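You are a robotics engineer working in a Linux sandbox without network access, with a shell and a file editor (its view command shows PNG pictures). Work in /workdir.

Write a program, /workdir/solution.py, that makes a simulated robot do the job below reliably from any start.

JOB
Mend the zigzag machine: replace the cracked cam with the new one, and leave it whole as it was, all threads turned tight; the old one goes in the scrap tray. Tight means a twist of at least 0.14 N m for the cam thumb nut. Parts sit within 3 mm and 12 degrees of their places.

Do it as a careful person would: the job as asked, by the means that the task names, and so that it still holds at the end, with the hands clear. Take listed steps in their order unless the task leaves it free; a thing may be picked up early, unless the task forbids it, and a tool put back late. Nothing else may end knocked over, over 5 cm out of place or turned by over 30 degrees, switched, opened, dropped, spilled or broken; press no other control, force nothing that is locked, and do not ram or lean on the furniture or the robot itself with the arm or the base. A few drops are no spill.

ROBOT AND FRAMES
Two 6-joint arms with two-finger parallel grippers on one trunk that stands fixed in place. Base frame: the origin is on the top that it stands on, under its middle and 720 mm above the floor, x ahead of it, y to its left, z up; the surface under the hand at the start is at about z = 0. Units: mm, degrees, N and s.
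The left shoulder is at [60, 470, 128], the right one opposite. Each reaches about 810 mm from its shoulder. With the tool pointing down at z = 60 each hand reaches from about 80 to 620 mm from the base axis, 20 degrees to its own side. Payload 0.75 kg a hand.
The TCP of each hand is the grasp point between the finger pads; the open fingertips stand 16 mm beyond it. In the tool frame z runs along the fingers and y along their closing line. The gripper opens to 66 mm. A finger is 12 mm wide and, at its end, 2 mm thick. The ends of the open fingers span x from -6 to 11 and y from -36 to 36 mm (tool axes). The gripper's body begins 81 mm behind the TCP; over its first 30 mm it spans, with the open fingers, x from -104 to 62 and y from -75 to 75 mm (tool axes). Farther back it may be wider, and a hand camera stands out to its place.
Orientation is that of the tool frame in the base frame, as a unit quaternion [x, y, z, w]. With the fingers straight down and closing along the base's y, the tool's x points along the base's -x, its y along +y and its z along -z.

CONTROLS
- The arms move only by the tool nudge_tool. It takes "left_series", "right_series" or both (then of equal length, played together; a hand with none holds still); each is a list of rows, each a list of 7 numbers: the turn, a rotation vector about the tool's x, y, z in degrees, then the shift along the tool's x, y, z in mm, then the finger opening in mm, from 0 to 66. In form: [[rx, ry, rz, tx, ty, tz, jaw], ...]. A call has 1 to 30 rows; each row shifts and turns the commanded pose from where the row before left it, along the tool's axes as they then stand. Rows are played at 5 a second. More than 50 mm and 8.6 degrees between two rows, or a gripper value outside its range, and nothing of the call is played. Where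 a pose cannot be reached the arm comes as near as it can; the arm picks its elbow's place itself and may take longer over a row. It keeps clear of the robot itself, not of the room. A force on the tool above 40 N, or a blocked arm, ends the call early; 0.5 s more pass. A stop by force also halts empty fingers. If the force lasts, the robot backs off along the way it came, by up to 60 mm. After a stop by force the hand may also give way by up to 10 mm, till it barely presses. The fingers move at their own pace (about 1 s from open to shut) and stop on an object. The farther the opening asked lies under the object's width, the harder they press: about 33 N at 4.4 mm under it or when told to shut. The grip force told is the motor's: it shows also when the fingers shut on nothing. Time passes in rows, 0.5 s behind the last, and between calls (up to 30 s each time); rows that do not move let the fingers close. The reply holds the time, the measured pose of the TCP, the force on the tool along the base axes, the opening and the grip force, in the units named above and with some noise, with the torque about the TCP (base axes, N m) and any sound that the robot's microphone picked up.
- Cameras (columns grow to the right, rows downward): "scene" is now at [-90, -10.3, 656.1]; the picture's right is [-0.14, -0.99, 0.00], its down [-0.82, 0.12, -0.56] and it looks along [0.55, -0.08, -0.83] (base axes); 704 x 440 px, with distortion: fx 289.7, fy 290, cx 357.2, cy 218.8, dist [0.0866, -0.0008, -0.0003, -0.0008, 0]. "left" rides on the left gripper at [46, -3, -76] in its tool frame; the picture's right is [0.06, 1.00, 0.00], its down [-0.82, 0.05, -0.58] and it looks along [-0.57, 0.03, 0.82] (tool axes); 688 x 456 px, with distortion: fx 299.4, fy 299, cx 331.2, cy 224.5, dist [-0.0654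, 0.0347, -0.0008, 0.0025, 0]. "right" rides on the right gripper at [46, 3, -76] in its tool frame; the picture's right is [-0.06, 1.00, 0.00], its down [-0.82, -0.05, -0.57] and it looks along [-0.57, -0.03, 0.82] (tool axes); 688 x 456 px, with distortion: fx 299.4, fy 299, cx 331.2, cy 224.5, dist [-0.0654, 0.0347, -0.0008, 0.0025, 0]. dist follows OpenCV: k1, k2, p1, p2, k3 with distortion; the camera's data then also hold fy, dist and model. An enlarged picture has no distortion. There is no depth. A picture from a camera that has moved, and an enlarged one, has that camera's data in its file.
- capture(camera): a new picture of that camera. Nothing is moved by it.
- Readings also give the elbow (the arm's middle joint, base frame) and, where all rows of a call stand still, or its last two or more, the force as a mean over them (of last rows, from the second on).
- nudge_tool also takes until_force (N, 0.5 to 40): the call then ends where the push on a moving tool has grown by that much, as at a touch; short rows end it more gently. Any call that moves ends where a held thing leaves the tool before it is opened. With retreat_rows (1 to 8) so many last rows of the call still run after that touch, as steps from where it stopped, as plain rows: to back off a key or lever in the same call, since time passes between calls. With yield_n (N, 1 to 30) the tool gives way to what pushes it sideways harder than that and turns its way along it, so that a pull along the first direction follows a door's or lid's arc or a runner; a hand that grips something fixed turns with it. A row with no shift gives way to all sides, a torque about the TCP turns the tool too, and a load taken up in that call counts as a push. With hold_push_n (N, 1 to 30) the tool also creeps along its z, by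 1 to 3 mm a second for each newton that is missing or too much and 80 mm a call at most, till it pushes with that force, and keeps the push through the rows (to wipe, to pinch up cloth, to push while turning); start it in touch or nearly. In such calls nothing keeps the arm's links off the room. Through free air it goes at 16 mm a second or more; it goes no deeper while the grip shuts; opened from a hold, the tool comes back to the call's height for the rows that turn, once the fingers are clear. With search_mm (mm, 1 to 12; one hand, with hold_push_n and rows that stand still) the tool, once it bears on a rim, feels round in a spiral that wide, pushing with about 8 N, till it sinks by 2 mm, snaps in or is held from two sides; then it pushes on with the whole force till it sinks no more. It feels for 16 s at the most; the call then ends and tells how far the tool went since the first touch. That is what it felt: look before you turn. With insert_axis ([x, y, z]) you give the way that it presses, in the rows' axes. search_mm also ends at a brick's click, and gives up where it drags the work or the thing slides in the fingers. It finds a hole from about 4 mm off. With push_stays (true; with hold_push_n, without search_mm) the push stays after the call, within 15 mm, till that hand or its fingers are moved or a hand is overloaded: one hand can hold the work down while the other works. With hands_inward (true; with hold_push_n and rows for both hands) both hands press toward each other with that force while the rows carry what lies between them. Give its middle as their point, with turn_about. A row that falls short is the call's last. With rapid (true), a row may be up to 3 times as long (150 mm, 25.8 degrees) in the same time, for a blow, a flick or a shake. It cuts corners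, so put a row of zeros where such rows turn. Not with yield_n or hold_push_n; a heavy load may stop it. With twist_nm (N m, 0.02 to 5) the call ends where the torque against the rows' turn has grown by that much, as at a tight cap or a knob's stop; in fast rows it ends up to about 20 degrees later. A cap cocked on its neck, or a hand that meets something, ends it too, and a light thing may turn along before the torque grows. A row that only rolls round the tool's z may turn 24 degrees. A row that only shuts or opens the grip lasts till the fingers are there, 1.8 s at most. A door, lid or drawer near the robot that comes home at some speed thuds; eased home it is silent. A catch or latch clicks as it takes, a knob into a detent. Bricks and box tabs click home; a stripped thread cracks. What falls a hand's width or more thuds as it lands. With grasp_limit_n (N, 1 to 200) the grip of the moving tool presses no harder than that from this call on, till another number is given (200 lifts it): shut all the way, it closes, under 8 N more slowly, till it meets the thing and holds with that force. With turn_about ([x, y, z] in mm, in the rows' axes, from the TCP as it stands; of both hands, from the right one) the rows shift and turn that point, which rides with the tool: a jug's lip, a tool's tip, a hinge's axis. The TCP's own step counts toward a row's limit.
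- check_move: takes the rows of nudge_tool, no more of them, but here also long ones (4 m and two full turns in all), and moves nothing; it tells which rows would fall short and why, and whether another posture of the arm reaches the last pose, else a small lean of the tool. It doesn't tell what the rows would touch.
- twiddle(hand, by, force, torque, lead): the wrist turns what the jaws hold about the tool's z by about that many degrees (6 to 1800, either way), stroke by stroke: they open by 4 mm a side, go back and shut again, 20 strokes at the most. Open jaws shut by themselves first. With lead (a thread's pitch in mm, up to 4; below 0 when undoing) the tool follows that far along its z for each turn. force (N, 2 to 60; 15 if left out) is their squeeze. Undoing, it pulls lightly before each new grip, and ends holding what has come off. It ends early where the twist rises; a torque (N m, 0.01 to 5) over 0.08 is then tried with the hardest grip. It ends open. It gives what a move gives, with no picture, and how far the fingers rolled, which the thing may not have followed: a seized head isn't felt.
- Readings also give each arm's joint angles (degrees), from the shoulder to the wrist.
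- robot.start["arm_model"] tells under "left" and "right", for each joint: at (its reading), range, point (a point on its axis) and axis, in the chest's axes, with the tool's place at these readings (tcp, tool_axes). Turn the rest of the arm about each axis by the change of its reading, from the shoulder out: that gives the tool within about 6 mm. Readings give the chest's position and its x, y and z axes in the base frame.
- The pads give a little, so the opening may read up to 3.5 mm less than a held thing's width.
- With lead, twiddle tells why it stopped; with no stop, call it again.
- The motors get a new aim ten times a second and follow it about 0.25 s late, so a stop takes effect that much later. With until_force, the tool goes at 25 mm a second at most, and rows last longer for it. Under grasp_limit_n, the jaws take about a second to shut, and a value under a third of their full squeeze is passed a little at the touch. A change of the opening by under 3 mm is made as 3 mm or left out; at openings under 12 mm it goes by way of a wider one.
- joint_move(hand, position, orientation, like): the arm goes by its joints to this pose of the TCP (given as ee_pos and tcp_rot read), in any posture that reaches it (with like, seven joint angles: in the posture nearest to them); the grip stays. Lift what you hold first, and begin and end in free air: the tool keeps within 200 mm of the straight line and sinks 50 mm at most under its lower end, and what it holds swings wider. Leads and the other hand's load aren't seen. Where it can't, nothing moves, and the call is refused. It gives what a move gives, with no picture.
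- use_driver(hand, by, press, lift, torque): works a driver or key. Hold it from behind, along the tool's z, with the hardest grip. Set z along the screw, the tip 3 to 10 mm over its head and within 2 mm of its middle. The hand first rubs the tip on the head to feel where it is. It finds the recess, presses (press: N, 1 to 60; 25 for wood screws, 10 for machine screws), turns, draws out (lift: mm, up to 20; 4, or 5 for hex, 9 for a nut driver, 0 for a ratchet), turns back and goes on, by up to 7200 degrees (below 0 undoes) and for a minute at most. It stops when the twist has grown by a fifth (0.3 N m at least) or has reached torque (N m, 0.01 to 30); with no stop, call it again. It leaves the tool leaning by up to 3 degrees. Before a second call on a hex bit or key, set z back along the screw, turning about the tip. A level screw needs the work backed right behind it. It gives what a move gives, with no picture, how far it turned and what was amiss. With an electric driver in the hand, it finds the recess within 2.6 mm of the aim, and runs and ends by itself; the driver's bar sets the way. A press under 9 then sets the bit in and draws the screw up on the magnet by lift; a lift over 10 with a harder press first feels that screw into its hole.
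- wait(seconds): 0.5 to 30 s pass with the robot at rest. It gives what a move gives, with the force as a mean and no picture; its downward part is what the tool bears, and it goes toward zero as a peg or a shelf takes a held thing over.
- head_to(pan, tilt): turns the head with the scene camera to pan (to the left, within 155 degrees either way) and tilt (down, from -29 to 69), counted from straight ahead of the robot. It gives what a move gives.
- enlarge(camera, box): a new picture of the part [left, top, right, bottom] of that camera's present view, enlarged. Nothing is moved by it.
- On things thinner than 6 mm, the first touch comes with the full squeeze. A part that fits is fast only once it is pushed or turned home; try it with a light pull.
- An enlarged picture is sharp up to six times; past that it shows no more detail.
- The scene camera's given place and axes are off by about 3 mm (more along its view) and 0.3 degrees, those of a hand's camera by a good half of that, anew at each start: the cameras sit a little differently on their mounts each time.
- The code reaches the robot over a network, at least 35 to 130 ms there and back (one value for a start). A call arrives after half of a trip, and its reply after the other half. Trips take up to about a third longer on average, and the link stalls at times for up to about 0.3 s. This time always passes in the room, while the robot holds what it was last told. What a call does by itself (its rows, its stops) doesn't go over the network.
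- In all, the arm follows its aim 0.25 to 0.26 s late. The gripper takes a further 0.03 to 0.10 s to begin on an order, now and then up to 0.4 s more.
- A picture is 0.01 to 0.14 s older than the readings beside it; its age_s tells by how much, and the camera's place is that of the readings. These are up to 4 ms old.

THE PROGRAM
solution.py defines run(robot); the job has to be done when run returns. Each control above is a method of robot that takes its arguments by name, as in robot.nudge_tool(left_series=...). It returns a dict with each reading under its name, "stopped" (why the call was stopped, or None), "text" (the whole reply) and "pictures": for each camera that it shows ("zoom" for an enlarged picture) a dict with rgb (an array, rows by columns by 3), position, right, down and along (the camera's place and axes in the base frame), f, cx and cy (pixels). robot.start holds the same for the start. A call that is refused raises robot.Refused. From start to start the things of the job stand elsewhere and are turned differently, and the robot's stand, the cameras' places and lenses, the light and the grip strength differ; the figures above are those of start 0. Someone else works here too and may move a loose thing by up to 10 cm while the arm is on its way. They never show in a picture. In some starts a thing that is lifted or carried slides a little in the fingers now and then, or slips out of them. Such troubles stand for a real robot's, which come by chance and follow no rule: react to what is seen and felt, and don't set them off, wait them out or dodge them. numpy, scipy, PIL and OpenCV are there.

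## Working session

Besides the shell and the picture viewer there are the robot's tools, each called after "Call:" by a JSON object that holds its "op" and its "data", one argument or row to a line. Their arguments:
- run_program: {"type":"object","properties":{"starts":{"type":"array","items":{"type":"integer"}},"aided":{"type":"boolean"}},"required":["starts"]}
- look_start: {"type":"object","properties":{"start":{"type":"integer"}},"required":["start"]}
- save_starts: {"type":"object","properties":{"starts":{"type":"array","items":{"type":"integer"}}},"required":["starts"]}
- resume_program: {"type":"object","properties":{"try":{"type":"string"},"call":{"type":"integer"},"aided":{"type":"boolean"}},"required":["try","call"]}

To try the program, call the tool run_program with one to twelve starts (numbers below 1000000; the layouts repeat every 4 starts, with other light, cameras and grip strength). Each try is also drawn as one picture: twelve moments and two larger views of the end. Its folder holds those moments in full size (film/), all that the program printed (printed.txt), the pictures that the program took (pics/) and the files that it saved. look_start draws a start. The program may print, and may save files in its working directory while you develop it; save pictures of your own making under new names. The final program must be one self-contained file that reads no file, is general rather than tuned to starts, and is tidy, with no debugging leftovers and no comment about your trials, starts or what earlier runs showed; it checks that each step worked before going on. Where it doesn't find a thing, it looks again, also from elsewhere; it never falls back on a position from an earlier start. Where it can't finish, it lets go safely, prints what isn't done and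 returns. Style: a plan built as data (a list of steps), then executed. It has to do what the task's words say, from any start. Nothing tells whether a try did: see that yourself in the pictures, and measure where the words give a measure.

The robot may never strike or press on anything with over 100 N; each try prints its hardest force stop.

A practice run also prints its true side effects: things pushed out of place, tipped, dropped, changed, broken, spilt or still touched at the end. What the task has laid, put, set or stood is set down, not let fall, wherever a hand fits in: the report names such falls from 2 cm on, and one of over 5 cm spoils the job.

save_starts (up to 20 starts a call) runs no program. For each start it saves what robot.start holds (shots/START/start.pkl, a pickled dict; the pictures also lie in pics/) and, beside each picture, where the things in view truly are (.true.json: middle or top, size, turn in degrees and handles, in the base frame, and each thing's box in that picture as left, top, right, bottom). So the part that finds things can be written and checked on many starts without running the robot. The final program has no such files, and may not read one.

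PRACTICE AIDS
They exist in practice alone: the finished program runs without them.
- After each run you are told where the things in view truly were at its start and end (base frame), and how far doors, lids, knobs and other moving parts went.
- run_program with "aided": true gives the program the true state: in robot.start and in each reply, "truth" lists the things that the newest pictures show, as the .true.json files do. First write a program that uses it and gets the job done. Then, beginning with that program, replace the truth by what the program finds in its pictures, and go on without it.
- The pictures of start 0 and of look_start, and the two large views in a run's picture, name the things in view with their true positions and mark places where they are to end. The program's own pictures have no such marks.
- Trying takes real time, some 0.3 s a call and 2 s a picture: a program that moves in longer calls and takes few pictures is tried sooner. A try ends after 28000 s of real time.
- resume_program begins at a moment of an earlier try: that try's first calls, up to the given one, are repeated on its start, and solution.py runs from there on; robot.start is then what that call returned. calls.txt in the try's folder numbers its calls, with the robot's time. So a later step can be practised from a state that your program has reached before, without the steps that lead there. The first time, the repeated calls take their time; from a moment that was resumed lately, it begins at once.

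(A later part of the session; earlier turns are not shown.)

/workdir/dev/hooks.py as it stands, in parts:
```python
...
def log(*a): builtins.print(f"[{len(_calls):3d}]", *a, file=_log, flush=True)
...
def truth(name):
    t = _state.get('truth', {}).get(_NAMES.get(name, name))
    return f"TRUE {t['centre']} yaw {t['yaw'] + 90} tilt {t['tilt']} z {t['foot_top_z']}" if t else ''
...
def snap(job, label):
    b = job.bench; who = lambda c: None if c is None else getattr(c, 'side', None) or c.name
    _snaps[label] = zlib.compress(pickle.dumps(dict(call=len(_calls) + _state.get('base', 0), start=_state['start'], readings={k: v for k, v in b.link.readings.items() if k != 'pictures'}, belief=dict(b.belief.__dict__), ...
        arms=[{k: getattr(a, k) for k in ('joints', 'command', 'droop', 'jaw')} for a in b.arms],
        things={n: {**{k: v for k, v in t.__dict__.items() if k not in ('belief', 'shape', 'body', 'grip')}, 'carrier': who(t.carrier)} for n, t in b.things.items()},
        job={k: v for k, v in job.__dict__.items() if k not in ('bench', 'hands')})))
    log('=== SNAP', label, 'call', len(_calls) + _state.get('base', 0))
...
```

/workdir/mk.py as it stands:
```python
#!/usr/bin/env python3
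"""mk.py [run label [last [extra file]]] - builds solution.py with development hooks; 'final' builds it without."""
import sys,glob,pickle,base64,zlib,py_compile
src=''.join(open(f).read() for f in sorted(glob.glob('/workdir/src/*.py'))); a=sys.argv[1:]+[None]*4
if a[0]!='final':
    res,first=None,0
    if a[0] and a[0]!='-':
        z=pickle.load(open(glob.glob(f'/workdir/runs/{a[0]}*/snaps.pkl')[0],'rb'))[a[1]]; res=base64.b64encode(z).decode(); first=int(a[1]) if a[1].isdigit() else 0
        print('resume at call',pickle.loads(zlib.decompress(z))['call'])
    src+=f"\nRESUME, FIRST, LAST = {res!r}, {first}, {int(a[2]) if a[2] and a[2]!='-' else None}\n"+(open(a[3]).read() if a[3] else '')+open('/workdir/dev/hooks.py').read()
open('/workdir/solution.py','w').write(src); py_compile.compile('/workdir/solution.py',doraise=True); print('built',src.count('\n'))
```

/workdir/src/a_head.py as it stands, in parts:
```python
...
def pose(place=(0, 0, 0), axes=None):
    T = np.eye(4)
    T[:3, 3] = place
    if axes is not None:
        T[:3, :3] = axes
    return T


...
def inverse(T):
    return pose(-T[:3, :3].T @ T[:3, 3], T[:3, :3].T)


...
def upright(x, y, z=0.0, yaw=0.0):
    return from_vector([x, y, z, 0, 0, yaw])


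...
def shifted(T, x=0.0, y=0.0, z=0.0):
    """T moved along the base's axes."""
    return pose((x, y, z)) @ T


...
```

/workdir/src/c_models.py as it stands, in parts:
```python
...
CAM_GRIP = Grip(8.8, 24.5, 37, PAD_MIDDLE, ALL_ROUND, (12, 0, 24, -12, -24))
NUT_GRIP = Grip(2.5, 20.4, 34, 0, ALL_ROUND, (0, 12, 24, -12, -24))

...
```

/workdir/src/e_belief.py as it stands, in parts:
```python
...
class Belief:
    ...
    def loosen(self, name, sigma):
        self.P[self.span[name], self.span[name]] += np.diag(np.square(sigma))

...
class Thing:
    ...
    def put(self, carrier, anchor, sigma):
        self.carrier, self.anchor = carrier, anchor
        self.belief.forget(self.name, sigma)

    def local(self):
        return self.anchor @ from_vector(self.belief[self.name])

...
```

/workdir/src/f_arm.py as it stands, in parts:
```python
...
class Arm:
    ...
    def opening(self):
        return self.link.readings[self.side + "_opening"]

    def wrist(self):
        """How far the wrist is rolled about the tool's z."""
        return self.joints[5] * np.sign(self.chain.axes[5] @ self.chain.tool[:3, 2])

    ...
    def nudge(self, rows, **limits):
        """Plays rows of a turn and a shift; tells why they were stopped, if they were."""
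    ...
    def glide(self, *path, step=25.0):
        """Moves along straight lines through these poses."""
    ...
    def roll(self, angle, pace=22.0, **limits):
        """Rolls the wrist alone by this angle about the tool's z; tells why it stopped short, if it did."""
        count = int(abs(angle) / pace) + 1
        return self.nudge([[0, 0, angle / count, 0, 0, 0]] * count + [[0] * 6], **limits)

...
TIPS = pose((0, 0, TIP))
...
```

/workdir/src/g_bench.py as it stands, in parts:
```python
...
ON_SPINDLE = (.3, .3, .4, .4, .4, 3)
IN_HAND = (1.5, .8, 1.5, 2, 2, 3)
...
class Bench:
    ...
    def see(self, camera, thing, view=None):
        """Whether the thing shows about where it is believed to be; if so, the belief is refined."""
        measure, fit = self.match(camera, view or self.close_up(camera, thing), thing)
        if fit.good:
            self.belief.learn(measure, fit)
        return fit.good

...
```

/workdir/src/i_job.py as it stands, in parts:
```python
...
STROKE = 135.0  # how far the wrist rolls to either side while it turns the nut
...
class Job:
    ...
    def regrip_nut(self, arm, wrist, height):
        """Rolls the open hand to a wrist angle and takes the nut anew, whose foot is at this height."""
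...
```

```bash
cd /workdir && cat runs/016_start3/log.txt | cut -c1-260
```

```text
[  0] resumed: clock 435.4 435.6 [194.1, 3.0, 279.5] [194.1, 2.9, 279.7]
[  1]   l glide t=442 tips [295.8 468.7 310.6] miss [-4.5 -1.7  3.1] [-0.3 -0.7 -0.2] q [  0 -21  92  -2 108   3] F [-4.5, -0.2, -5.4] jaw 37.5/0.0
[  2]   see#0 cover by scene: ok  sup 1.00 n 114 sh [1. 1.] step [ 0.  0. -0.  0.  0.  0.] m2 0.1 -> [524.9 431.5  -0.3] yaw 15.9 tilt 0.3 TRUE [526.0, 435.0, 40.0] yaw 16.0 tilt 0 z [0.0, 80.0]
[  3]   see#1 nut by scene: ok  sup 0.98 n 43 sh [0.96 1.  ] step [ 0.  0. -0. -0. -0.  0.] m2 0.0 -> [366.2 381.8  -0. ] yaw 60.1 tilt 0.0 TRUE [367.0, 385.0, 6.0] yaw -33.0 tilt 0 z [0.0, 12.0]
[  4]   see#2 tray by scene: ok  sup 0.95 n 42 sh [0.95] step [-0.   0.   0.  -0.  -0.   0.1] m2 0.1 -> [ 143.4 -263.3    0.1] yaw -0.1 tilt 0.1 TRUE [145.0, -260.0, 13.0] yaw 0.0 tilt 0 z [0.0, 25.0]
[  5] choose nut ('left', 'az', -15, 'lean', 0, array([193.48,   2.79, 242.89,  -0.13,   0.06])) cpu 0.7
[  6]   l glide t=447 tips [367.  380.7  61.1] miss [ 0.8 -1.1  4.1] [-0.3 -0.7  0.2] q [ 17  -1 121  -2  58   4] F [-0.3, -0.1, 3.4] jaw 33.6/0.0
[  7]   l trim t=448 tips [366.3 380.8  59.6] miss [ 0.1 -1.   2.6] [-0.3 -0.9 -0.2] q [ 17  -1 121  -2  57   4] F [5.1, -3.1, 0.7] jaw 33.6/0.0
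[  8]   see#3 nut by left: ok  sup 1.00 n 44 sh [1. 1.] step [ 0.5  1.6 -2.   0.4  0.   0. ] m2 0.7 -> [366.2 381.8  -0.1] yaw 60.1 tilt 0.0 TRUE [367.0, 385.0, 6.0] yaw -33.0 tilt 0 z [0.0, 12.0]
[  9]   l glide t=451 tips [366.8 380.   28.4] miss [ 0.6 -1.9  4.5] [-0.2 -0.4  0.1] q [ 17   3 124  -2  52   4] F [-0.3, -0.7, 3.8] jaw 33.6/0.0
[ 10]   l trim t=452 tips [367.3 381.2  28. ] miss [ 1.1 -0.7  4.1] [-0.  -0.7  0.3] q [ 17   3 124  -2  51   5] F [2.7, -1.5, 1.3] jaw 33.6/0.1
[ 11]   l trim t=453 tips [366.5 381.4  26.4] miss [ 0.3 -0.4  2.5] [-0.  -0.7 -0.2] q [ 17   3 124  -2  51   4] F [2.1, -2.3, 2.8] jaw 33.6/0.1
[ 12]   see#4 nut by left: ok  sup 1.00 n 44 sh [1. 1.] step [-0.  -0.1 -0.2  0.   0.  -0. ] m2 0.1 -> [366.2 381.8  -0.1] yaw 60.1 tilt 0.0 TRUE [367.0, 385.0, 6.0] yaw -33.0 tilt 0 z [0.0, 12.0]
[ 13]   l glide t=456 tips [366.6 380.9   5.3] miss [ 0.4 -0.9  2.9] [-0.3 -0.7  0.1] q [ 17   6 126  -2  47   4] F [1.3, -2.0, 4.0] jaw 33.6/0.0
[ 14]   l trim t=457 tips [366.3 381.5   5.3] miss [ 0.1 -0.4  2.9] [-0.2 -0.6 -0.1] q [ 17   6 126  -2  47   4] F [2.0, -1.9, 0.6] jaw 33.6/0.0
[ 15]   l trim t=458 tips [365.2 381.9   3.3] miss [-1.   0.1  0.9] [-0.2 -0.8  0. ] q [ 17   6 126  -2  46   4] F [3.9, -1.9, 0.8] jaw 33.6/0.0
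[ 16]   see#5 nut by left: ok  sup 1.00 n 44 sh [1. 1.] step [-0.3 -0.1 -0.   0.  -0.  -0.1] m2 0.4 -> [366.2 381.8  -0.1] yaw 60.1 tilt 0.0 TRUE [367.0, 385.0, 6.0] yaw -33.0 tilt 0 z [0.0, 12.0]
[ 17]   l set_jaw t=460 tips [364.2 382.3   3.3] [0] {} -> 20.4 T [0.05, -0.1, -0.02] q [ 17   6 126  -2  46   4] F [0.2, -2.4, -0.4] jaw 20.4/33.0
[ 18]   see#6 nut by left: ok  sup 1.00 n 37 sh [1. 1.] step [ 0.1  0.7  0.1 -0.2  0.1 -0. ] m2 0.5 -> [365.9 382.   -0.3] yaw 60.1 tilt 0.3 TRUE [367.0, 385.0, 6.0] yaw -33.0 tilt 0 z [0.0, 12.0]
[ 19]   l glide t=462 tips [365.7 381.9  25.7] miss [ 1.3 -0.2  2.6] [-0.1 -0.2  0.1] q [ 17   3 125  -2  51   4] F [1.0, 0.1, -6.2] jaw 20.4/32.7
[ 19] local [ -0.63   1.39  20.25 109.18 142.77  -0.36] [-1.39  0.25 20.26]
[ 21]   l glide t=469 tips [196.1   0.1 254.4] miss [ 3.2 -4.  -5.8] [0.5 0.  0.4] q [ 75  34  30  -2 114   2] F [5.0, -18.7, 8.1] jaw 20.4/33.1
[ 22]   l trim t=470 tips [192.9   4.4 266. ] miss [-0.   0.3  5.8] [ 0.2  0.4 -0.1] q [ 75  34  28  -2 117   2] F [-2.9, 12.2, -8.3] jaw 20.4/33.4
[ 23]   l trim t=471 tips [194.6   2.4 259. ] miss [ 1.7 -1.7 -1.3] [ 1.1  0.4 -0.1] q [ 75  36  27  -2 117   2] F [-3.3, 11.4, -7.0] jaw 20.4/33.3
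[ 24]   see#7 machine by left: ok  sup 0.92 n 46 sh [0.84 1.   1.  ] step [-0.7 -1.1  2.1 -0.3 -0.   0. ] m2 0.5 -> [193.2   2.6  -0.1] yaw -0.1 tilt 0.1 
[ 25]   see#8 nut by left: ok  sup 0.97 n 37 sh [0.95 1.  ] step [-0.1  0.1  0.   0.1  0.3 -0. ] m2 0.1 -> [196.2   0.6 253.8] yaw -0.2 tilt 1.6 TRUE [198.0, 2.0, 259.0] yaw 267.0 tilt 2 z [253.0, 266.0]
[ 26]   l glide t=474 tips [194.2   2.6 246.5] miss [ 1.3 -1.4 -4.7] [0.4 0.3 0.3] q [ 75  31  38  -2 110   2] F [5.8, -17.9, 7.0] jaw 20.4/32.7
[ 27]   l trim t=475 tips [193.6   3.2 246.9] miss [ 0.7 -0.9 -4.3] [0.5 0.4 0.3] q [ 75  31  38  -2 110   2] F [2.9, -7.2, -0.7] jaw 20.4/32.7
[ 28]   l trim t=476 tips [193.5   3.4 248.1] miss [ 0.6 -0.7 -3.1] [0.5 0.4 0.3] q [ 75  31  37  -2 111   2] F [3.1, -9.9, 1.4] jaw 20.4/32.6
[ 29]   l trim t=478 tips [193.3   3.8 248.6] miss [ 0.4 -0.3 -2.6] [0.5 0.4 0.3] q [ 75  31  37  -2 111   2] F [0.2, -1.5, -4.3] jaw 20.4/33.4
[ 30]   l trim t=479 tips [194.    4.2 249.5] miss [ 1.1  0.2 -1.7] [0.5 0.2 0.2] q [ 75  31  37  -2 111   2] F [3.3, -10.2, 2.0] jaw 20.4/32.7
[ 31]   see#9 machine by left: ok  sup 0.91 n 47 sh [0.88 0.8  1.  ] step [-0.  -0.  -0.1 -0.   0.   0.1] m2 0.3 -> [193.2   2.6  -0.1] yaw -0.1 tilt 0.1 
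[ 32]   see#10 nut by left: ok  sup 0.97 n 36 sh [0.95 1.  ] step [-0.1  0.   0.   0.1  0.  -0. ] m2 0.0 -> [194.8   2.5 246.3] yaw 0.0 tilt 0.6 TRUE [196.0, 4.0, 252.0] yaw 267.0 tilt 1 z [246.0, 258.0]
[ 33]   l glide t=480 tips [193.3   3.5 247. ] miss [ 0.3 -0.5 -2.1] [0.3 0.1 0.1] q [ 75  30  39  -2 109   2] F [6.1, -17.9, 8.4] jaw 20.4/32.7
[ 34]   l trim t=482 tips [192.5   4.1 247.9] miss [-0.5  0.1 -1.2] [ 0.4  0.2 -0.3] q [ 75  30  39  -2 109   2] F [1.3, -6.3, -0.2] jaw 20.4/33.0
[ 34] === SNAP over call 342
[ 35]   l glide t=483 tips [192.5   4.5 242.7] miss [-0.4  0.5  4.5] [-0.2 -0.  -0.2] q [ 75  28  43  -2 107   2] F [4.0, -14.1, 9.8] jaw 20.4/32.8
[ 35] press 0.5449052313580296 TRUE [195.0, 5.0, 245.0] yaw 267.0 tilt 0 z [239.0, 251.0]
[ 36]   see#11 nut by left: ok  sup 0.97 n 36 sh [0.95 1.  ] step [-0.1 -0.  -0.1  0.   0.2  0. ] m2 0.2 -> [193.3   3.1 239.3] yaw -0.3 tilt 0.3 TRUE [195.0, 5.0, 245.0] yaw 267.0 tilt 0 z [239.0, 251.0]
[ 36] === SNAP on call 344
[ 37] STOPPED nudge_tool stopped in row 7 (left hand): the held thing left the tool; the commanded pose is now the measured one
[ 37] NOTE nudge_tool {} | stopped in row 7 (left hand): the held thing left the tool; the commanded pose is now the measured one
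[ 37]   l roll t=486 tips [176.3   0.2 243.3] [-133.] {} -> stopped in row 7 (left hand): the held thing left the tool; the commanded pose is now the measured one T [-0.1, -0.1, 0.14] q [ 77  27  44  -1 105 106] F [0.1, 0.3, -0.6] jaw 0.0/25.5
[ 37] TRUE [195.0, 5.0, 245.0] yaw 252.0 tilt 0 z [239.0, 251.0]
[ 38]   l roll t=489 tips [174.   -0.3 244.1] [270.] {} -> None T [0.1, 0.11, 0.07] q [  77   27   44   -1  105 -164] F [-0.7, -3.8, 2.5] jaw 0.0/25.5
[ 38] TRUE [195.0, 5.0, 245.0] yaw -50.0 tilt 0 z [239.0, 251.0]
[ 39]   l glide t=490 tips [174.2   0.2 250.2] miss [0.3 0.5 0.1] [ 0.3  0.1 -0.1] q [  77   28   41   -1  108 -164] F [-4.4, 15.7, -7.6] jaw 0.0/25.6
[ 39] pull 6.123574853075411 TRUE [195.0, 5.0, 245.0] yaw -50.0 tilt 0 z [239.0, 251.0]
[ 39] cpu 4.526864969
```

```bash
cd /workdir && cat > /tmp/x.py <<'E'
def experiment(robot):
    job = Job(robot); bench, hands, nut, machine = job.bench, job.hands, job.bench.nut, job.bench.machine
    arm = nut.carrier
    for k in range(7):
        stop = arm.roll(-19); bench.belief.loosen('nut', IN_HAND); bench.see(arm.camera, nut); log(nut.local()[:3, 3])
        if stop: break
E
./mk.py 016 on - /tmp/x.py; grep -E "roll|set_jaw|STEP" runs/015_start3/log.txt | sed -n '/STEP 2/,/STEP 3/p' | cut -c1-220
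```

```text
resume at call 344
built 1391
[ 39] === STEP 2 undo the thumb nut t 54.0 cpu 16
[ 58]   l set_jaw t=79 tips [195.1   1.9 234. ] [34] {} -> 33.6 T [0.02, -0.05, -0.08] q [ 75  30  42  -2 107   2] F [1.5, -2.7, 3.8] jaw 33.6/0.0
[ 59]   l roll t=81 tips [195.1   3.  233.4] [137.] {} -> None T [-0.06, 0.07, 0.07] q [  75   30   43   -2  107 -135] F [-1.1, 8.0, -4.0] jaw 33.6/0.0
[ 63]   l set_jaw t=86 tips [195.2   1.9 234.3] [0] {} -> 20.4 T [-0.05, -0.02, 0.18] q [  75   29   43   -2  107 -135] F [-0.5, 1.7, -0.7] jaw 20.4/32.9
[ 64]   l roll t=89 tips [192.5   1.4 234.9] [-270.] {} -> None T [0.2, 0.28, -0.15] q [ 75  30  42  -2 107 135] F [2.6, -6.0, 7.2] jaw 20.4/32.5
[ 67]   l set_jaw t=93 tips [192.5   1.3 235.1] [34] {} -> 33.6 T [0.0, -0.09, 0.0] q [ 75  30  42  -2 107 134] F [1.2, -5.8, 1.9] jaw 33.6/0.1
[ 68]   l roll t=96 tips [193.3   0.1 233.3] [269.] {} -> None T [0.08, 0.05, 0.07] q [  75   30   42   -2  107 -135] F [3.4, -15.1, 6.7] jaw 33.6/0.1
[ 70]   l set_jaw t=99 tips [195.2   1.7 235.2] [0] {} -> 20.4 T [0.1, 0.1, -0.02] q [  75   30   42   -2  107 -135] F [3.9, -11.4, 1.7] jaw 20.4/32.7
[ 71]   l roll t=102 tips [192.1   1.3 236.1] [-270.] {} -> None T [-0.15, 0.18, -0.19] q [ 75  30  42  -2 107 134] F [-3.5, 11.3, -9.2] jaw 20.4/32.7
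[ 74]   l set_jaw t=106 tips [192.2   0.3 236.3] [34] {} -> 34.5 T [0.09, -0.07, 0.09] q [ 75  30  42  -2 107 134] F [3.1, -13.3, 6.8] jaw 34.5/0.0
[ 75]   l roll t=109 tips [192.    1.5 235.6] [269.] {} -> None T [-0.07, -0.1, 0.1] q [  75   30   42   -2  107 -135] F [-2.2, 6.3, -6.1] jaw 34.5/0.1
[ 77]   l set_jaw t=112 tips [194.8   2.2 238.8] [0] {} -> 20.4 T [-0.27, -0.14, 0.11] q [  75   30   41   -3  108 -135] F [-3.7, 14.2, -6.3] jaw 20.4/33.3
[ 78]   l roll t=115 tips [192.5   1.6 239.5] [-270.] {} -> None T [0.29, 0.19, -0.12] q [ 75  30  41  -2 108 134] F [1.9, -12.3, 6.1] jaw 20.4/33.2
[ 81]   l set_jaw t=119 tips [192.4   1.5 237.3] [34] {} -> 33.6 T [-0.02, -0.06, 0.05] q [ 75  30  41  -2 108 134] F [4.1, -13.7, 5.2] jaw 33.6/0.0
[ 82]   l roll t=122 tips [192.7   2.  237.8] [269.] {} -> None T [0.04, 0.04, 0.07] q [  75   30   41   -2  108 -134] F [4.0, -13.0, 5.0] jaw 33.6/0.2
[ 86]   l set_jaw t=127 tips [195.2   2.  239.6] [0] {} -> 20.4 T [0.18, -0.1, 0.14] q [  75   30   41   -3  108 -135] F [1.3, -6.2, 3.6] jaw 20.4/32.8
[ 87]   l roll t=130 tips [192.6   1.6 240.2] [-270.] {} -> None T [0.39, 0.17, -0.06] q [ 75  30  41  -2 108 135] F [1.4, -13.9, 9.6] jaw 20.4/32.9
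[ 90]   l set_jaw t=134 tips [192.4   0.8 237.4] [34] {} -> 33.6 T [0.13, -0.05, 0.07] q [ 75  30  42  -2 107 135] F [4.2, -17.7, 7.2] jaw 33.6/0.0
[ 91]   l roll t=138 tips [192.6   2.  240. ] [270.] {} -> None T [-0.12, 0.1, 0.09] q [  75   30   41   -2  108 -135] F [0.4, -2.2, -2.0] jaw 33.6/0.1
[ 93]   l set_jaw t=140 tips [195.4   1.6 239.6] [0] {} -> 20.4 T [0.16, -0.04, 0.12] q [  75   30   40   -3  108 -135] F [0.3, -5.9, 7.9] jaw 20.4/32.9
[ 94]   l roll t=144 tips [192.1   1.1 240. ] [-270.] {} -> None T [-0.11, 0.18, -0.19] q [ 75  30  41  -2 108 134] F [-4.3, 12.9, -1.9] jaw 20.4/32.9
[ 97]   l set_jaw t=147 tips [192.1   0.3 240.3] [34] {} -> 33.6 T [0.08, -0.03, 0.03] q [ 75  30  40  -2 108 134] F [2.8, -12.0, 6.0] jaw 33.6/0.1
[ 98]   l roll t=151 tips [192.5   0.8 237.2] [269.] {} -> None T [-0.09, -0.02, 0.07] q [  75   30   41   -2  107 -135] F [1.1, -4.1, -0.3] jaw 33.6/0.0
[102]   l set_jaw t=155 tips [195.    1.7 239.6] [0] {} -> 20.4 T [0.0, -0.08, -0.03] q [  75   30   40   -3  109 -135] F [-0.8, 1.8, 0.2] jaw 20.4/33.1
[103]   l roll t=159 tips [192.1   1.5 240.2] [-270.] {} -> None T [0.3, 0.26, -0.17] q [ 75  30  40  -2 109 135] F [2.0, -12.1, 10.9] jaw 20.4/33.1
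[106]   l set_jaw t=162 tips [192.2   2.2 240.3] [34] {} -> 33.6 T [-0.09, -0.11, 0.01] q [ 75  30  40  -2 109 134] F [-1.6, 6.6, -4.5] jaw 33.6/0.1
[107]   l roll t=166 tips [192.8   2.2 238.1] [269.] {} -> None T [0.12, 0.0, 0.15] q [  75   30   41   -2  108 -134] F [1.2, -5.5, 1.4] jaw 33.6/0.0
[113]   l set_jaw t=173 tips [194.4   2.5 238.7] [0] {} -> 20.4 T [-0.32, 0.06, 0.08] q [  75   30   40   -3  108 -134] F [-2.2, 7.6, -4.8] jaw 20.4/33.2
[114]   l roll t=176 tips [192.8   2.1 239.7] [-270.] {} -> None T [0.04, 0.18, -0.14] q [ 75  30  40  -2 108 135] F [-1.0, 2.9, -1.9] jaw 20.4/32.9
[117]   l set_jaw t=180 tips [192.8   1.7 239.2] [34] {} -> 33.6 T [0.13, -0.07, 0.09] q [ 75  31  40  -2 109 135] F [3.9, -16.7, 7.5] jaw 33.6/0.0
[118]   l roll t=184 tips [193.7   1.9 237.2] [270.] {} -> None T [0.05, -0.09, 0.1] q [  75   30   41   -2  108 -135] F [4.6, -17.6, 7.5] jaw 33.6/0.3
[120]   l set_jaw t=186 tips [194.7   2.  242.4] [0] {} -> 20.4 T [0.13, 0.02, -0.03] q [  75   30   40   -3  109 -135] F [2.2, -12.9, 3.7] jaw 20.4/32.9
[121]   l roll t=189 tips [192.5   1.8 243.1] [-270.] {} -> None T [0.18, 0.2, -0.19] q [ 75  30  40  -2 109 134] F [0.4, -4.0, -0.5] jaw 20.4/32.6
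[124]   l set_jaw t=193 tips [193.7   2.2 242.5] [34] {} -> 33.6 T [-0.16, 0.02, -0.04] q [ 75  30  41  -3 108 134] F [4.5, -14.0, 6.6] jaw 33.6/0.1
[125]   l roll t=196 tips [192.7   3.4 247.1] [269.] {} -> None T [-0.09, -0.08, 0.14] q [  75   29   40   -3  109 -135] F [-3.6, 13.0, -7.4] jaw 33.6/0.1
[127]   l set_jaw t=199 tips [195.2   1.9 241.6] [0] {} -> 20.4 T [0.05, -0.07, 0.0] q [  75   30   40   -3  108 -135] F [-0.3, 0.7, 2.4] jaw 20.4/33.0
[128]   l roll t=202 tips [192.6   0.9 241.9] [-270.] {} -> None T [0.07, 0.16, -0.12] q [ 75  30  40  -2 108 134] F [1.3, -10.8, 10.5] jaw 20.4/33.1
[132]   l roll t=207 tips [192.6   2.6 254.1] [134.] {} -> None T [0.0, -0.04, 0.14] q [ 75  31  35  -2 112   0] F [-0.1, 1.4, -0.8] jaw 20.4/32.7
[139]   l set_jaw t=225 tips [365.2 380.9   1.3] [34] {} -> 33.6 T [-0.05, -0.08, -0.08] q [ 17   6 126  -2  46 136] F [0.4, -0.4, -4.0] jaw 33.6/0.0
[141] === STEP 3 take the scallop cam off t 226.6 cpu 20
```

Call:
{"op": "resume_program", "data": {
  "try": "016_start3",
  "call": 344,
  "aided": true
}}

```text
start 3: the program ran to its end; ended at 491 s after 10 calls; force stops 0; side effects: none; picture: runs/017_start3/film.png
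truly, at the start (base frame, mm): new cam middle [165.0, 320.0, 8.0], turned -65.0 degrees; top cover middle [195.0, 57.0, 230.0], turned -90.0 degrees; scrap tray top [145.0, -260.0, 4.0], turned -90.0 degrees; leaflet middle [427.0, -336.0, 133.0], turned -93.0 degrees; fabric bolt middle [360.0, -800.0, 203.0], turned -91.0 degrees; scrap tray middle [145.0, -260.0, 13.0], turned -90.0 degrees
truly, at the end (base frame, mm): new cam middle [195.0, 5.0, 209.0], turned -90.0 degrees; scallop cam middle [195.0, 5.0, 225.0], turned -90.0 degrees; top cover middle [526.0, 435.0, 40.0], turned -74.0 degrees; cam thumb nut middle [195.0, 5.0, 245.0], turned 161.0 degrees; cracked cam middle [149.0, -256.0, 12.0], turned -110.0 degrees; scrap tray top [145.0, -260.0, 4.0], turned -90.0 degrees; zigzag machine middle [195.0, 55.0, 122.0], turned -90.0 degrees; leaflet middle [427.0, -336.0, 133.0], turned -93.0 degrees; fabric bolt middle [360.0, -800.0, 203.0], turned -91.0 degrees; scrap tray middle [145.0, -260.0, 13.0], turned -90.0 degrees
```

```bash
cd /workdir && cat runs/017_start3/log.txt | cut -c1-260; ls runs/017_start3/pics | tail -12
```

```text
[  0] resumed: clock 483.3 483.4 [194.1, 2.0, 261.4] [194.1, 2.1, 261.5]
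[  1]   l roll t=484 tips [192.3   4.3 242.5] [-19] {} -> None T [0.16, -0.02, -0.34] q [ 75  28  44  -2 105  21] F [5.2, -15.5, 10.1] jaw 20.4/33.3
[  2]   see#0 nut by left: ok  sup 0.97 n 36 sh [1.   0.94] step [-0.1  0.1  0.1  0.6  0.4 -0. ] m2 0.2 -> [193.7   3.  239.1] yaw 18.1 tilt 0.9 TRUE [195.0, 5.0, 245.0] yaw 269.0 tilt 0 z [239.0, 251.0]
[  2] [-1.1  -0.01 20.11]
[  3]   l roll t=486 tips [189.3   6.3 242.3] [-19] {} -> None T [0.16, 0.09, -0.36] q [ 75  27  45  -2 106  40] F [3.5, -11.5, 10.4] jaw 20.4/32.7
[  4]   see#1 nut by left: ok  sup 0.95 n 37 sh [0.96 0.94] step [ 0.8 -2.1  1.4  1.3 -0.8 -0. ] m2 8.1 -> [192.6   4.1 240.5] yaw 36.8 tilt 1.6 TRUE [195.0, 5.0, 245.0] yaw 269.0 tilt 0 z [239.0, 251.0]
[  4] [-3.39  0.27 18.79]
[  5]   l roll t=487 tips [184.3   6.4 242.7] [-19] {} -> None T [-0.05, -0.01, -0.07] q [ 76  27  44  -2 106  59] F [-3.9, 8.2, -4.2] jaw 17.1/32.4
[  6]   see#2 nut by left: ok  sup 0.76 n 25 sh [0.82 0.69] step [ 0.7 -1.7  3.3  2.7  0.4  0. ] m2 12.1 -> [189.6   5.1 243.6] yaw 55.9 tilt 5.0 TRUE [195.0, 5.0, 245.0] yaw 265.0 tilt 0 z [239.0, 251.0]
[  6] [-5.38  0.49 15.54]
[  7]   l roll t=488 tips [181.    3.8 242.6] [-19] {} -> None T [0.15, 0.17, -0.27] q [ 76  27  45  -2 105  78] F [-0.8, -5.4, 3.7] jaw 14.7/33.2
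[  8]   see#3 nut by left: ok  sup 0.73 n 22 sh [0.86 0.62] step [-0.2 -1.   2.   0.9 -0.6 -0.1] m2 3.8 -> [187.8   3.8 245.6] yaw 74.1 tilt 6.0 TRUE [195.0, 5.0, 245.0] yaw 269.0 tilt 0 z [239.0, 251.0]
[  8] [-6.45 -0.01 13.68]
[  9] STOPPED nudge_tool stopped in row 2 (left hand): the held thing left the tool; the commanded pose is now the measured one
[  9] NOTE nudge_tool {} | stopped in row 2 (left hand): the held thing left the tool; the commanded pose is now the measured one
[  9]   l roll t=490 tips [176.9   1.8 243.9] [-19] {} -> stopped in row 2 (left hand): the held thing left the tool; the commanded pose is now the measured one T [0.0, -0.04, 0.04] q [ 76  27  44  -1 106  97] F [-1.3, -0.8, 0.6] jaw 0.0/25.8
[ 10]   see#4 nut by left: BAD sup 0.00 n 0 sh [0. 0.] step [0. 0. 0. 0. 0. 0.] m2 0.0  TRUE [195.0, 5.0, 245.0] yaw 251.0 tilt 0 z [239.0, 251.0]
[ 10] [-6.45 -0.01 13.68]
[ 10] cpu 2.71446356
389_zoom.json
389_zoom.png
392_zoom.json
392_zoom.png
394_zoom.json
394_zoom.png
396_zoom.json
396_zoom.png
398_zoom.json
398_zoom.png
400_zoom.json
400_zoom.png
```

```bash
cd /workdir && sed -i 's/^NUT_GRIP = Grip(2.5, 20.4, 34, 0,/NUT_GRIP = Grip(2.5, 20.4, 34, 2.5,/' src/c_models.py && cat > /tmp/x.py <<'E'
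def experiment(robot):
    job = Job(robot); bench, hands, nut, machine = job.bench, job.hands, job.bench.nut, job.bench.machine
    arm = nut.carrier
    arm.roll(90); log(truth('nut'))
    before = arm.pose(); arm.glide(shifted(before, z=6), step=3); log('pull', arm.pose()[2, 3] - before[2, 3], truth('nut'))
    if arm.pose()[2, 3] - before[2, 3] > 3.5: return
    arm.glide(before)
    nut.put(machine, upright(0, 0, 238.7, 0), ON_SPINDLE)
    for k in range(6):
        job.regrip_nut(arm, -STROKE, nut.pose()[2, 3])
        arm.roll(2 * STROKE, twist_nm=.15); log(truth('nut'))
        nut.anchor = shifted(nut.anchor, z=-.75)
        bench.belief.loosen('nut', (0, 0, .5, 0, 0, 0)); bench.see(arm.camera, nut); log(inverse(arm.pose()) @ nut.pose()[:, 3])
    snap(job, 'near')
E
./mk.py 016 on - /tmp/x.py
```

```text
resume at call 344
built 1399
```

Call:
{"op": "resume_program", "data": {
  "try": "016_start3",
  "call": 344,
  "aided": true
}}

```text
start 3: the program ran to its end; ended at 576 s after 59 calls; force stops 0; side effects: zz nut is still touched; picture: runs/018_start3/film.png
truly, at the start (base frame, mm): new cam middle [165.0, 320.0, 8.0], turned -65.0 degrees; top cover middle [195.0, 57.0, 230.0], turned -90.0 degrees; scrap tray top [145.0, -260.0, 4.0], turned -90.0 degrees; leaflet middle [427.0, -336.0, 133.0], turned -93.0 degrees; fabric bolt middle [360.0, -800.0, 203.0], turned -91.0 degrees; scrap tray middle [145.0, -260.0, 13.0], turned -90.0 degrees
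truly, at the end (base frame, mm): new cam middle [195.0, 5.0, 209.0], turned -90.0 degrees; scallop cam middle [195.0, 5.0, 225.0], turned -90.0 degrees; top cover middle [526.0, 435.0, 40.0], turned -74.0 degrees; cam thumb nut middle [195.0, 5.0, 240.0], turned -91.0 degrees; cracked cam middle [149.0, -256.0, 12.0], turned -110.0 degrees; scrap tray top [145.0, -260.0, 4.0], turned -90.0 degrees; zigzag machine middle [195.0, 55.0, 122.0], turned -90.0 degrees; leaflet middle [427.0, -336.0, 133.0], turned -93.0 degrees; fabric bolt middle [360.0, -800.0, 203.0], turned -91.0 degrees; scrap tray middle [145.0, -260.0, 13.0], turned -90.0 degrees
```

```bash
cd /workdir && cat runs/018_start3/log.txt | cut -c1-260
```

```text
[  0] resumed: clock 483.3 483.4 [194.1, 2.0, 261.4] [194.2, 1.9, 261.4]
[  1]   l roll t=485 tips [193.8   3.7 242.7] [90] {} -> None T [0.28, 0.25, 0.1] q [ 75  28  44  -2 105 -87] F [3.3, -12.0, 6.6] jaw 20.4/32.8
[  1] TRUE [195.0, 5.0, 245.0] yaw 178.0 tilt 0 z [239.0, 251.0]
[  2]   l glide t=486 tips [193.8   3.8 242.8] miss [-0.   0.1 -5.8] [ 0.8  0.2 -0. ] q [ 75  29  42  -2 107 -87] F [-2.9, 17.3, -16.8] jaw 20.4/33.2
[  2] pull 0.1652793593218007 TRUE [195.0, 5.0, 245.0] yaw 178.0 tilt 0 z [239.0, 251.0]
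[  3]   l glide t=488 tips [193.8   3.7 242.7] miss [-0.  0.  0.] [ 0.1  0.  -0.1] q [ 75  28  44  -2 105 -87] F [5.5, -17.4, 9.6] jaw 20.4/32.9
[  4]   l set_jaw t=489 tips [193.5   3.6 241.9] [34] {} -> 33.6 T [0.12, -0.07, -0.05] q [ 75  28  44  -2 105 -87] F [5.6, -16.5, 6.8] jaw 33.6/0.1
[  5]   l roll t=492 tips [193.3   3.7 241.4] [-222.] {} -> None T [0.04, -0.02, -0.08] q [ 75  27  45  -2 105 135] F [3.8, -15.2, 5.5] jaw 33.6/0.0
[  6]   l trim t=493 tips [194.2   4.4 241.2] miss [-0.6 -0.5 -0.4] [-1.5 -0.9 -0.2] q [ 75  27  45  -3 105 135] F [-1.7, 2.6, -2.2] jaw 33.6/0.0
[  7]   l trim t=494 tips [194.2   4.4 241.2] miss [-0.6 -0.5 -0.4] [-1.5 -0.9 -0.2] q [ 75  27  45  -3 105 135] F [-1.0, 3.7, -2.0] jaw 33.6/0.1
[  8]   l trim t=495 tips [194.2   4.4 241.2] miss [-0.6 -0.5 -0.4] [-1.5 -0.9 -0. ] q [ 75  27  45  -3 105 135] F [-1.2, 3.7, -2.8] jaw 33.6/0.0
[  9]   l trim t=496 tips [194.3   4.3 241.3] miss [-0.5 -0.6 -0.3] [-1.5 -0.9  0.1] q [ 75  27  45  -3 105 135] F [-0.7, 3.8, -3.2] jaw 33.6/0.0
[ 10]   l trim t=498 tips [193.7   5.3 242.6] miss [-1.1  0.4  1. ] [-1.4 -0.8  0.1] q [ 75  27  45  -3 105 135] F [-4.7, 11.3, -6.7] jaw 33.6/0.0
[ 11]   l set_jaw t=499 tips [193.6   5.  244.1] [0] {} -> 20.7 T [0.21, 0.06, 0.09] q [ 75  28  44  -3 106 135] F [1.8, -10.8, 10.7] jaw 20.7/33.0
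[ 12]   l roll t=502 tips [191.2   4.3 242.8] [270.] {'twist_nm': 0.15} -> None T [0.07, 0.11, 0.12] q [  75   27   45   -2  105 -135] F [0.9, -6.3, 5.6] jaw 20.7/32.3
[ 12] TRUE [195.0, 5.0, 244.0] yaw 268.0 tilt 0 z [238.0, 250.0]
[ 13]   see#0 nut by left: ok  sup 0.97 n 35 sh [0.95 1.  ] step [-1.6  0.6  1.  -0.1  0.1 -0.1] m2 0.5 -> [193.4   2.8 237.9] yaw -0.1 tilt 0.1 TRUE [195.0, 5.0, 244.0] yaw 268.0 tilt 0 z [238.0, 250.0]
[ 13] [ 1.1  -0.02 20.95  1.  ]
[ 14]   l set_jaw t=504 tips [193.6   4.2 241.1] [34] {} -> 33.6 T [0.08, 0.11, 0.09] q [  75   27   45   -2  105 -135] F [0.5, -6.5, 4.7] jaw 33.6/0.0
[ 15]   l roll t=507 tips [194.3   4.9 242.3] [-270.] {} -> None T [0.1, -0.06, -0.07] q [ 75  27  45  -3 105 134] F [2.5, -6.9, 4.1] jaw 33.6/0.1
[ 16]   l trim t=508 tips [194.1   5.9 238.4] miss [-0.7  0.9 -2.4] [-1.  -0.6  0.2] q [ 75  27  46  -2 105 134] F [0.7, -6.1, 3.3] jaw 33.6/0.1
[ 17]   l trim t=510 tips [194.1   4.8 239. ] miss [-0.7 -0.2 -1.8] [-1.4 -0.5  0.2] q [ 75  27  45  -2 105 134] F [0.0, 4.1, -5.6] jaw 33.6/0.1
[ 18]   l trim t=511 tips [194.4   4.1 239.3] miss [-0.4 -0.8 -1.6] [-1.6 -0.6  0.2] q [ 75  27  45  -2 104 134] F [1.0, -6.1, 0.7] jaw 33.6/0.1
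[ 19]   l trim t=512 tips [194.5   4.2 239.5] miss [-0.3 -0.7 -1.4] [-1.6 -0.6  0.2] q [ 75  27  45  -2 104 134] F [1.5, -5.7, 1.2] jaw 33.6/0.1
[ 20]   l trim t=513 tips [193.8   5.2 239.3] miss [-1.   0.2 -1.5] [-1.4 -0.5 -0.1] q [ 75  27  45  -2 105 134] F [0.0, -1.5, -1.7] jaw 33.6/0.1
[ 21]   l set_jaw t=514 tips [193.7   4.7 239.4] [0] {} -> 20.7 T [0.12, -0.04, 0.1] q [ 75  27  46  -2 104 134] F [3.1, -12.7, 5.9] jaw 20.7/32.8
[ 22]   l roll t=518 tips [191.8   4.  239. ] [270.] {'twist_nm': 0.15} -> None T [0.02, 0.12, 0.14] q [  75   27   45   -2  105 -136] F [-0.7, -5.0, 0.4] jaw 20.7/33.3
[ 22] TRUE [195.0, 5.0, 243.0] yaw -2.0 tilt 0 z [237.0, 249.0]
[ 23]   see#1 nut by left: ok  sup 1.00 n 35 sh [1. 1.] step [-1.3  0.2  0.6 -0.   0.2 -0.1] m2 0.3 -> [193.4   2.9 237.1] yaw -0.1 tilt 0.2 TRUE [195.0, 5.0, 243.0] yaw -2.0 tilt 0 z [237.0, 249.0]
[ 23] [ 0.89  0.08 18.08  1.  ]
[ 24]   l set_jaw t=519 tips [193.7   4.  238.7] [34] {} -> 33.6 T [0.06, 0.1, 0.1] q [  75   27   45   -2  105 -136] F [0.5, -5.9, 0.9] jaw 33.6/0.1
[ 25]   l roll t=522 tips [193.9   4.3 239.8] [-271.] {} -> None T [0.05, 0.1, -0.11] q [ 75  27  45  -2 104 134] F [2.4, -8.9, 3.2] jaw 33.6/0.1
[ 26]   l trim t=524 tips [194.2   4.4 237.7] miss [-0.6 -0.5 -2.4] [-1.4 -0.6  0. ] q [ 75  27  46  -2 104 134] F [2.5, -12.7, 6.1] jaw 33.6/0.1
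[ 27]   l trim t=525 tips [194.6   4.8 238. ] miss [-0.2 -0.1 -2.1] [-1.2 -0.6  0. ] q [ 75  27  45  -2 105 134] F [3.2, -13.6, 4.7] jaw 33.6/0.0
[ 28]   l trim t=526 tips [194.5   4.6 238.1] miss [-0.3 -0.4 -2. ] [-1.5 -0.6 -0.1] q [ 75  27  46  -2 104 134] F [3.2, -12.6, 4.0] jaw 33.6/0.0
[ 29]   l trim t=527 tips [194.2   5.3 238.2] miss [-0.6  0.4 -1.9] [-1.3 -0.5  0. ] q [ 75  27  46  -2 104 134] F [-1.5, 3.6, -4.5] jaw 33.6/0.0
[ 30]   l trim t=528 tips [194.1   4.7 238.7] miss [-0.7 -0.3 -1.4] [-1.4 -0.5  0. ] q [ 75  27  45  -2 104 134] F [-3.0, 4.0, -3.5] jaw 33.6/0.0
[ 31]   l set_jaw t=530 tips [193.7   4.  238.5] [0] {} -> 20.7 T [0.16, 0.16, 0.09] q [ 75  27  45  -2 104 134] F [2.6, -11.5, 4.9] jaw 20.7/33.0
[ 32]   l roll t=533 tips [192.5   3.7 238.8] [270.] {'twist_nm': 0.15} -> None T [-0.15, 0.06, 0.14] q [  75   27   46   -2  104 -135] F [-1.5, 0.2, -0.6] jaw 20.7/33.4
[ 32] TRUE [195.0, 5.0, 242.0] yaw 88.0 tilt 0 z [236.0, 248.0]
[ 33]   see#2 nut by left: ok  sup 1.00 n 36 sh [1. 1.] step [-1.3  0.3  0.5 -0.   0.2 -0.1] m2 0.3 -> [193.4   2.9 236.4] yaw -0.1 tilt 0.2 TRUE [195.0, 5.0, 242.0] yaw 88.0 tilt 0 z [236.0, 248.0]
[ 33] [ 0.23  0.07 18.32  1.  ]
[ 34]   l set_jaw t=534 tips [194.5   4.1 241.1] [34] {} -> 33.6 T [-0.14, 0.05, 0.03] q [  75   27   45   -2  105 -136] F [-2.9, 8.2, -6.6] jaw 33.6/0.1
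[ 35]   l roll t=538 tips [194.4   3.7 240.6] [-271.] {} -> None T [-0.08, 0.02, -0.14] q [ 75  27  45  -2 104 135] F [0.0, 0.1, -0.9] jaw 33.6/0.0
[ 36]   l trim t=539 tips [193.6   6.  238.5] miss [-1.1  1.  -0.8] [-1.  -0.5 -0. ] q [ 75  27  45  -2 105 135] F [0.8, -6.7, 5.4] jaw 33.6/0.0
[ 37]   l trim t=540 tips [194.8   4.9 242. ] miss [-0.  -0.1  2.6] [-1.6 -0.9  0.1] q [ 75  27  45  -3 105 135] F [-3.6, 9.1, -5.7] jaw 33.6/0.1
[ 38]   l trim t=541 tips [194.3   5.5 240.1] miss [-0.4  0.5  0.7] [-1.2 -0.8  0.1] q [ 75  27  45  -3 105 135] F [1.8, -4.1, 4.7] jaw 33.6/0.0
[ 39]   l trim t=542 tips [194.7   4.4 235.5] miss [-0.1 -0.6 -3.9] [-1.2 -0.6  0. ] q [ 75  27  46  -2 104 135] F [0.2, -7.5, 3.1] jaw 33.6/0.1
[ 40]   l trim t=544 tips [193.9   6.  237. ] miss [-0.8  1.  -2.3] [-1.  -0.5  0. ] q [ 75  27  46  -2 104 135] F [0.5, -3.8, -3.1] jaw 33.6/0.1
[ 41]   l set_jaw t=545 tips [195.2   6.  238.7] [0] {} -> 20.7 T [-0.13, -0.17, 0.16] q [ 75  27  46  -2 104 135] F [-1.2, 5.3, -5.3] jaw 20.7/33.1
[ 42]   l roll t=548 tips [190.7   4.9 239.1] [270.] {'twist_nm': 0.15} -> None T [-0.12, 0.06, 0.16] q [  75   27   45   -2  105 -135] F [0.0, -2.0, 0.3] jaw 20.4/32.6
[ 42] TRUE [195.0, 5.0, 242.0] yaw 179.0 tilt 0 z [236.0, 248.0]
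[ 43]   see#3 nut by left: ok  sup 0.97 n 34 sh [1.   0.94] step [-1.3  0.3  0.1  0.1  0.2 -0.1] m2 0.3 -> [193.4   2.9 235.7] yaw -0.1 tilt 0.2 TRUE [195.0, 5.0, 242.0] yaw 179.0 tilt 0 z [236.0, 248.0]
[ 43] [ 2.31  0.06 19.6   1.  ]
[ 44]   l set_jaw t=550 tips [193.9   4.  242.3] [34] {} -> 33.6 T [0.07, 0.11, 0.06] q [  75   27   44   -2  105 -135] F [1.7, -6.3, 1.1] jaw 33.6/0.1
[ 45]   l roll t=553 tips [193.9   4.1 241.5] [-270.] {} -> None T [0.05, -0.08, -0.05] q [ 75  27  45  -2 105 135] F [0.3, -0.9, -2.4] jaw 33.6/0.1
[ 46]   l trim t=554 tips [194.7   6.  241.6] miss [-0.1  1.1  3. ] [-1.3 -0.6 -0.1] q [ 75  27  45  -2 105 134] F [-1.3, 2.8, 0.4] jaw 33.6/0.1
[ 47]   l trim t=556 tips [195.5   3.6 239.1] miss [ 0.7 -1.3  0.4] [-1.4 -0.6  0.2] q [ 75  28  45  -2 105 135] F [0.6, -4.0, 3.5] jaw 33.6/0.0
[ 48]   l trim t=557 tips [195.2   4.3 238.8] miss [ 0.4 -0.6  0.2] [-1.  -0.5  0.2] q [ 75  28  44  -2 105 135] F [1.9, -8.0, 4.9] jaw 33.6/0.1
[ 49]   l set_jaw t=558 tips [194.7   5.1 238.8] [0] {} -> 20.7 T [-0.14, -0.12, 0.08] q [ 75  28  44  -2 106 134] F [-2.1, 5.3, 0.5] jaw 20.7/32.6
[ 50]   l roll t=561 tips [191.4   4.4 238. ] [270.] {'twist_nm': 0.15} -> None T [0.01, 0.23, 0.07] q [  75   28   45   -2  105 -135] F [1.5, -10.9, 6.3] jaw 20.4/32.7
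[ 50] TRUE [195.0, 5.0, 241.0] yaw 269.0 tilt 0 z [235.0, 247.0]
[ 51]   see#4 nut by left: ok  sup 0.94 n 33 sh [1.   0.88] step [-0.9  0.2  0.4  0.   0.1 -0.1] m2 0.1 -> [193.4   2.9 234.9] yaw -0.1 tilt 0.2 TRUE [195.0, 5.0, 241.0] yaw 269.0 tilt 0 z [235.0, 247.0]
[ 51] [ 1.58  0.11 19.51  1.  ]
[ 52]   l set_jaw t=563 tips [193.3   4.2 237.3] [34] {} -> 33.6 T [0.06, 0.1, 0.07] q [  75   28   45   -2  105 -136] F [0.6, -10.4, 4.9] jaw 33.6/0.1
[ 53]   l roll t=566 tips [192.9   5.5 238.9] [-271.] {} -> None T [0.06, 0.12, -0.14] q [ 75  28  44  -2 106 134] F [-1.0, 3.3, 0.1] jaw 33.6/0.1
[ 54]   l trim t=568 tips [194.7   4.3 236.1] miss [-0.  -0.6 -1.9] [-0.8 -0.4 -0.2] q [ 75  28  45  -2 105 134] F [1.8, -10.0, 5.5] jaw 33.6/0.0
[ 55]   l trim t=569 tips [194.2   6.1 238.5] miss [-0.5  1.1  0.5] [-0.6 -0.4 -0.2] q [ 75  28  45  -2 106 134] F [0.8, -1.1, -2.4] jaw 33.6/0.0
[ 56]   l trim t=570 tips [194.5   4.6 237. ] miss [-0.2 -0.3 -1. ] [-0.8 -0.4 -0.1] q [ 75  28  45  -2 105 134] F [-0.5, -0.3, 0.0] jaw 33.6/0.1
[ 57]   l set_jaw t=571 tips [194.3   4.6 237. ] [0] {} -> 20.7 T [0.15, -0.06, -0.03] q [ 75  28  45  -2 105 134] F [2.2, -11.1, 6.5] jaw 20.7/33.1
[ 58]   l roll t=576 tips [192.1   4.1 236.5] [270.] {'twist_nm': 0.15} -> None T [-0.27, 0.12, 0.08] q [  75   28   45   -2  105 -135] F [-2.1, 3.3, -0.2] jaw 20.4/33.1
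[ 58] TRUE [195.0, 5.0, 240.0] yaw -1.0 tilt 0 z [234.0, 246.0]
[ 59]   see#5 nut by left: ok  sup 0.94 n 33 sh [1.   0.88] step [-1.   0.3  0.4  0.   0.1 -0.1] m2 0.2 -> [193.4   2.9 234.2] yaw -0.1 tilt 0.3 TRUE [195.0, 5.0, 240.0] yaw -1.0 tilt 0 z [234.0, 246.0]
[ 59] [ 0.85  0.13 18.6   1.  ]
[ 59] === SNAP near call 403
[ 59] cpu 2.23445357
```

```bash
cd /workdir && cat > /tmp/x.py <<'E'
def tq(arm):
    R = arm.link.readings; return float(np.dot(R[arm.side + '_torque'], arm.pose()[:3, 2]))
def experiment(robot):
    job = Job(robot); bench, hands, nut, machine = job.bench, job.hands, job.bench.nut, job.bench.machine
    arm = bench.arms[0]
    job.regrip_nut(arm, -STROKE, nut.pose()[2, 3])
    arm.roll(2 * STROKE, twist_nm=.15); log(truth('nut'))
    nut.anchor = shifted(nut.anchor, z=-.75)
    job.regrip_nut(arm, -STROKE, nut.pose()[2, 3])
    snap(job, 'last')
    for k in range(60):
        arm.nudge([[0, 0, 5, 0, 0, 0]] + [[0] * 6] * 3)
        log(k, f"wrist {arm.wrist():.1f} torque {tq(arm):.3f} jaw {arm.opening()}", (arm.pose() @ TIPS)[:3, 3], truth('nut'))
        if arm.opening() < 18: break
E
./mk.py 018 near - /tmp/x.py
```

```text
resume at call 403
built 1399
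```

Call:
{"op": "resume_program", "data": {
  "try": "018_start3",
  "call": 403,
  "aided": true
}}

```text
start 3: the program ran to its end; ended at 666 s after 60 calls; force stops 0; side effects: zz nut is still touched; picture: runs/019_start3/film.png
truly, at the start (base frame, mm): new cam middle [165.0, 320.0, 8.0], turned -65.0 degrees; top cover middle [195.0, 57.0, 230.0], turned -90.0 degrees; scrap tray top [145.0, -260.0, 4.0], turned -90.0 degrees; leaflet middle [427.0, -336.0, 133.0], turned -93.0 degrees; fabric bolt middle [360.0, -800.0, 203.0], turned -91.0 degrees; scrap tray middle [145.0, -260.0, 13.0], turned -90.0 degrees
truly, at the end (base frame, mm): new cam middle [195.0, 5.0, 209.0], turned -91.0 degrees; scallop cam middle [195.0, 5.0, 225.0], turned -90.0 degrees; top cover middle [526.0, 435.0, 40.0], turned -74.0 degrees; cam thumb nut middle [195.0, 5.0, 239.0], turned 172.0 degrees; cracked cam middle [149.0, -256.0, 12.0], turned -110.0 degrees; scrap tray top [145.0, -260.0, 4.0], turned -90.0 degrees; zigzag machine middle [195.0, 55.0, 122.0], turned -90.0 degrees; leaflet middle [427.0, -336.0, 133.0], turned -93.0 degrees; fabric bolt middle [360.0, -800.0, 203.0], turned -91.0 degrees; scrap tray middle [145.0, -260.0, 13.0], turned -90.0 degrees
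```

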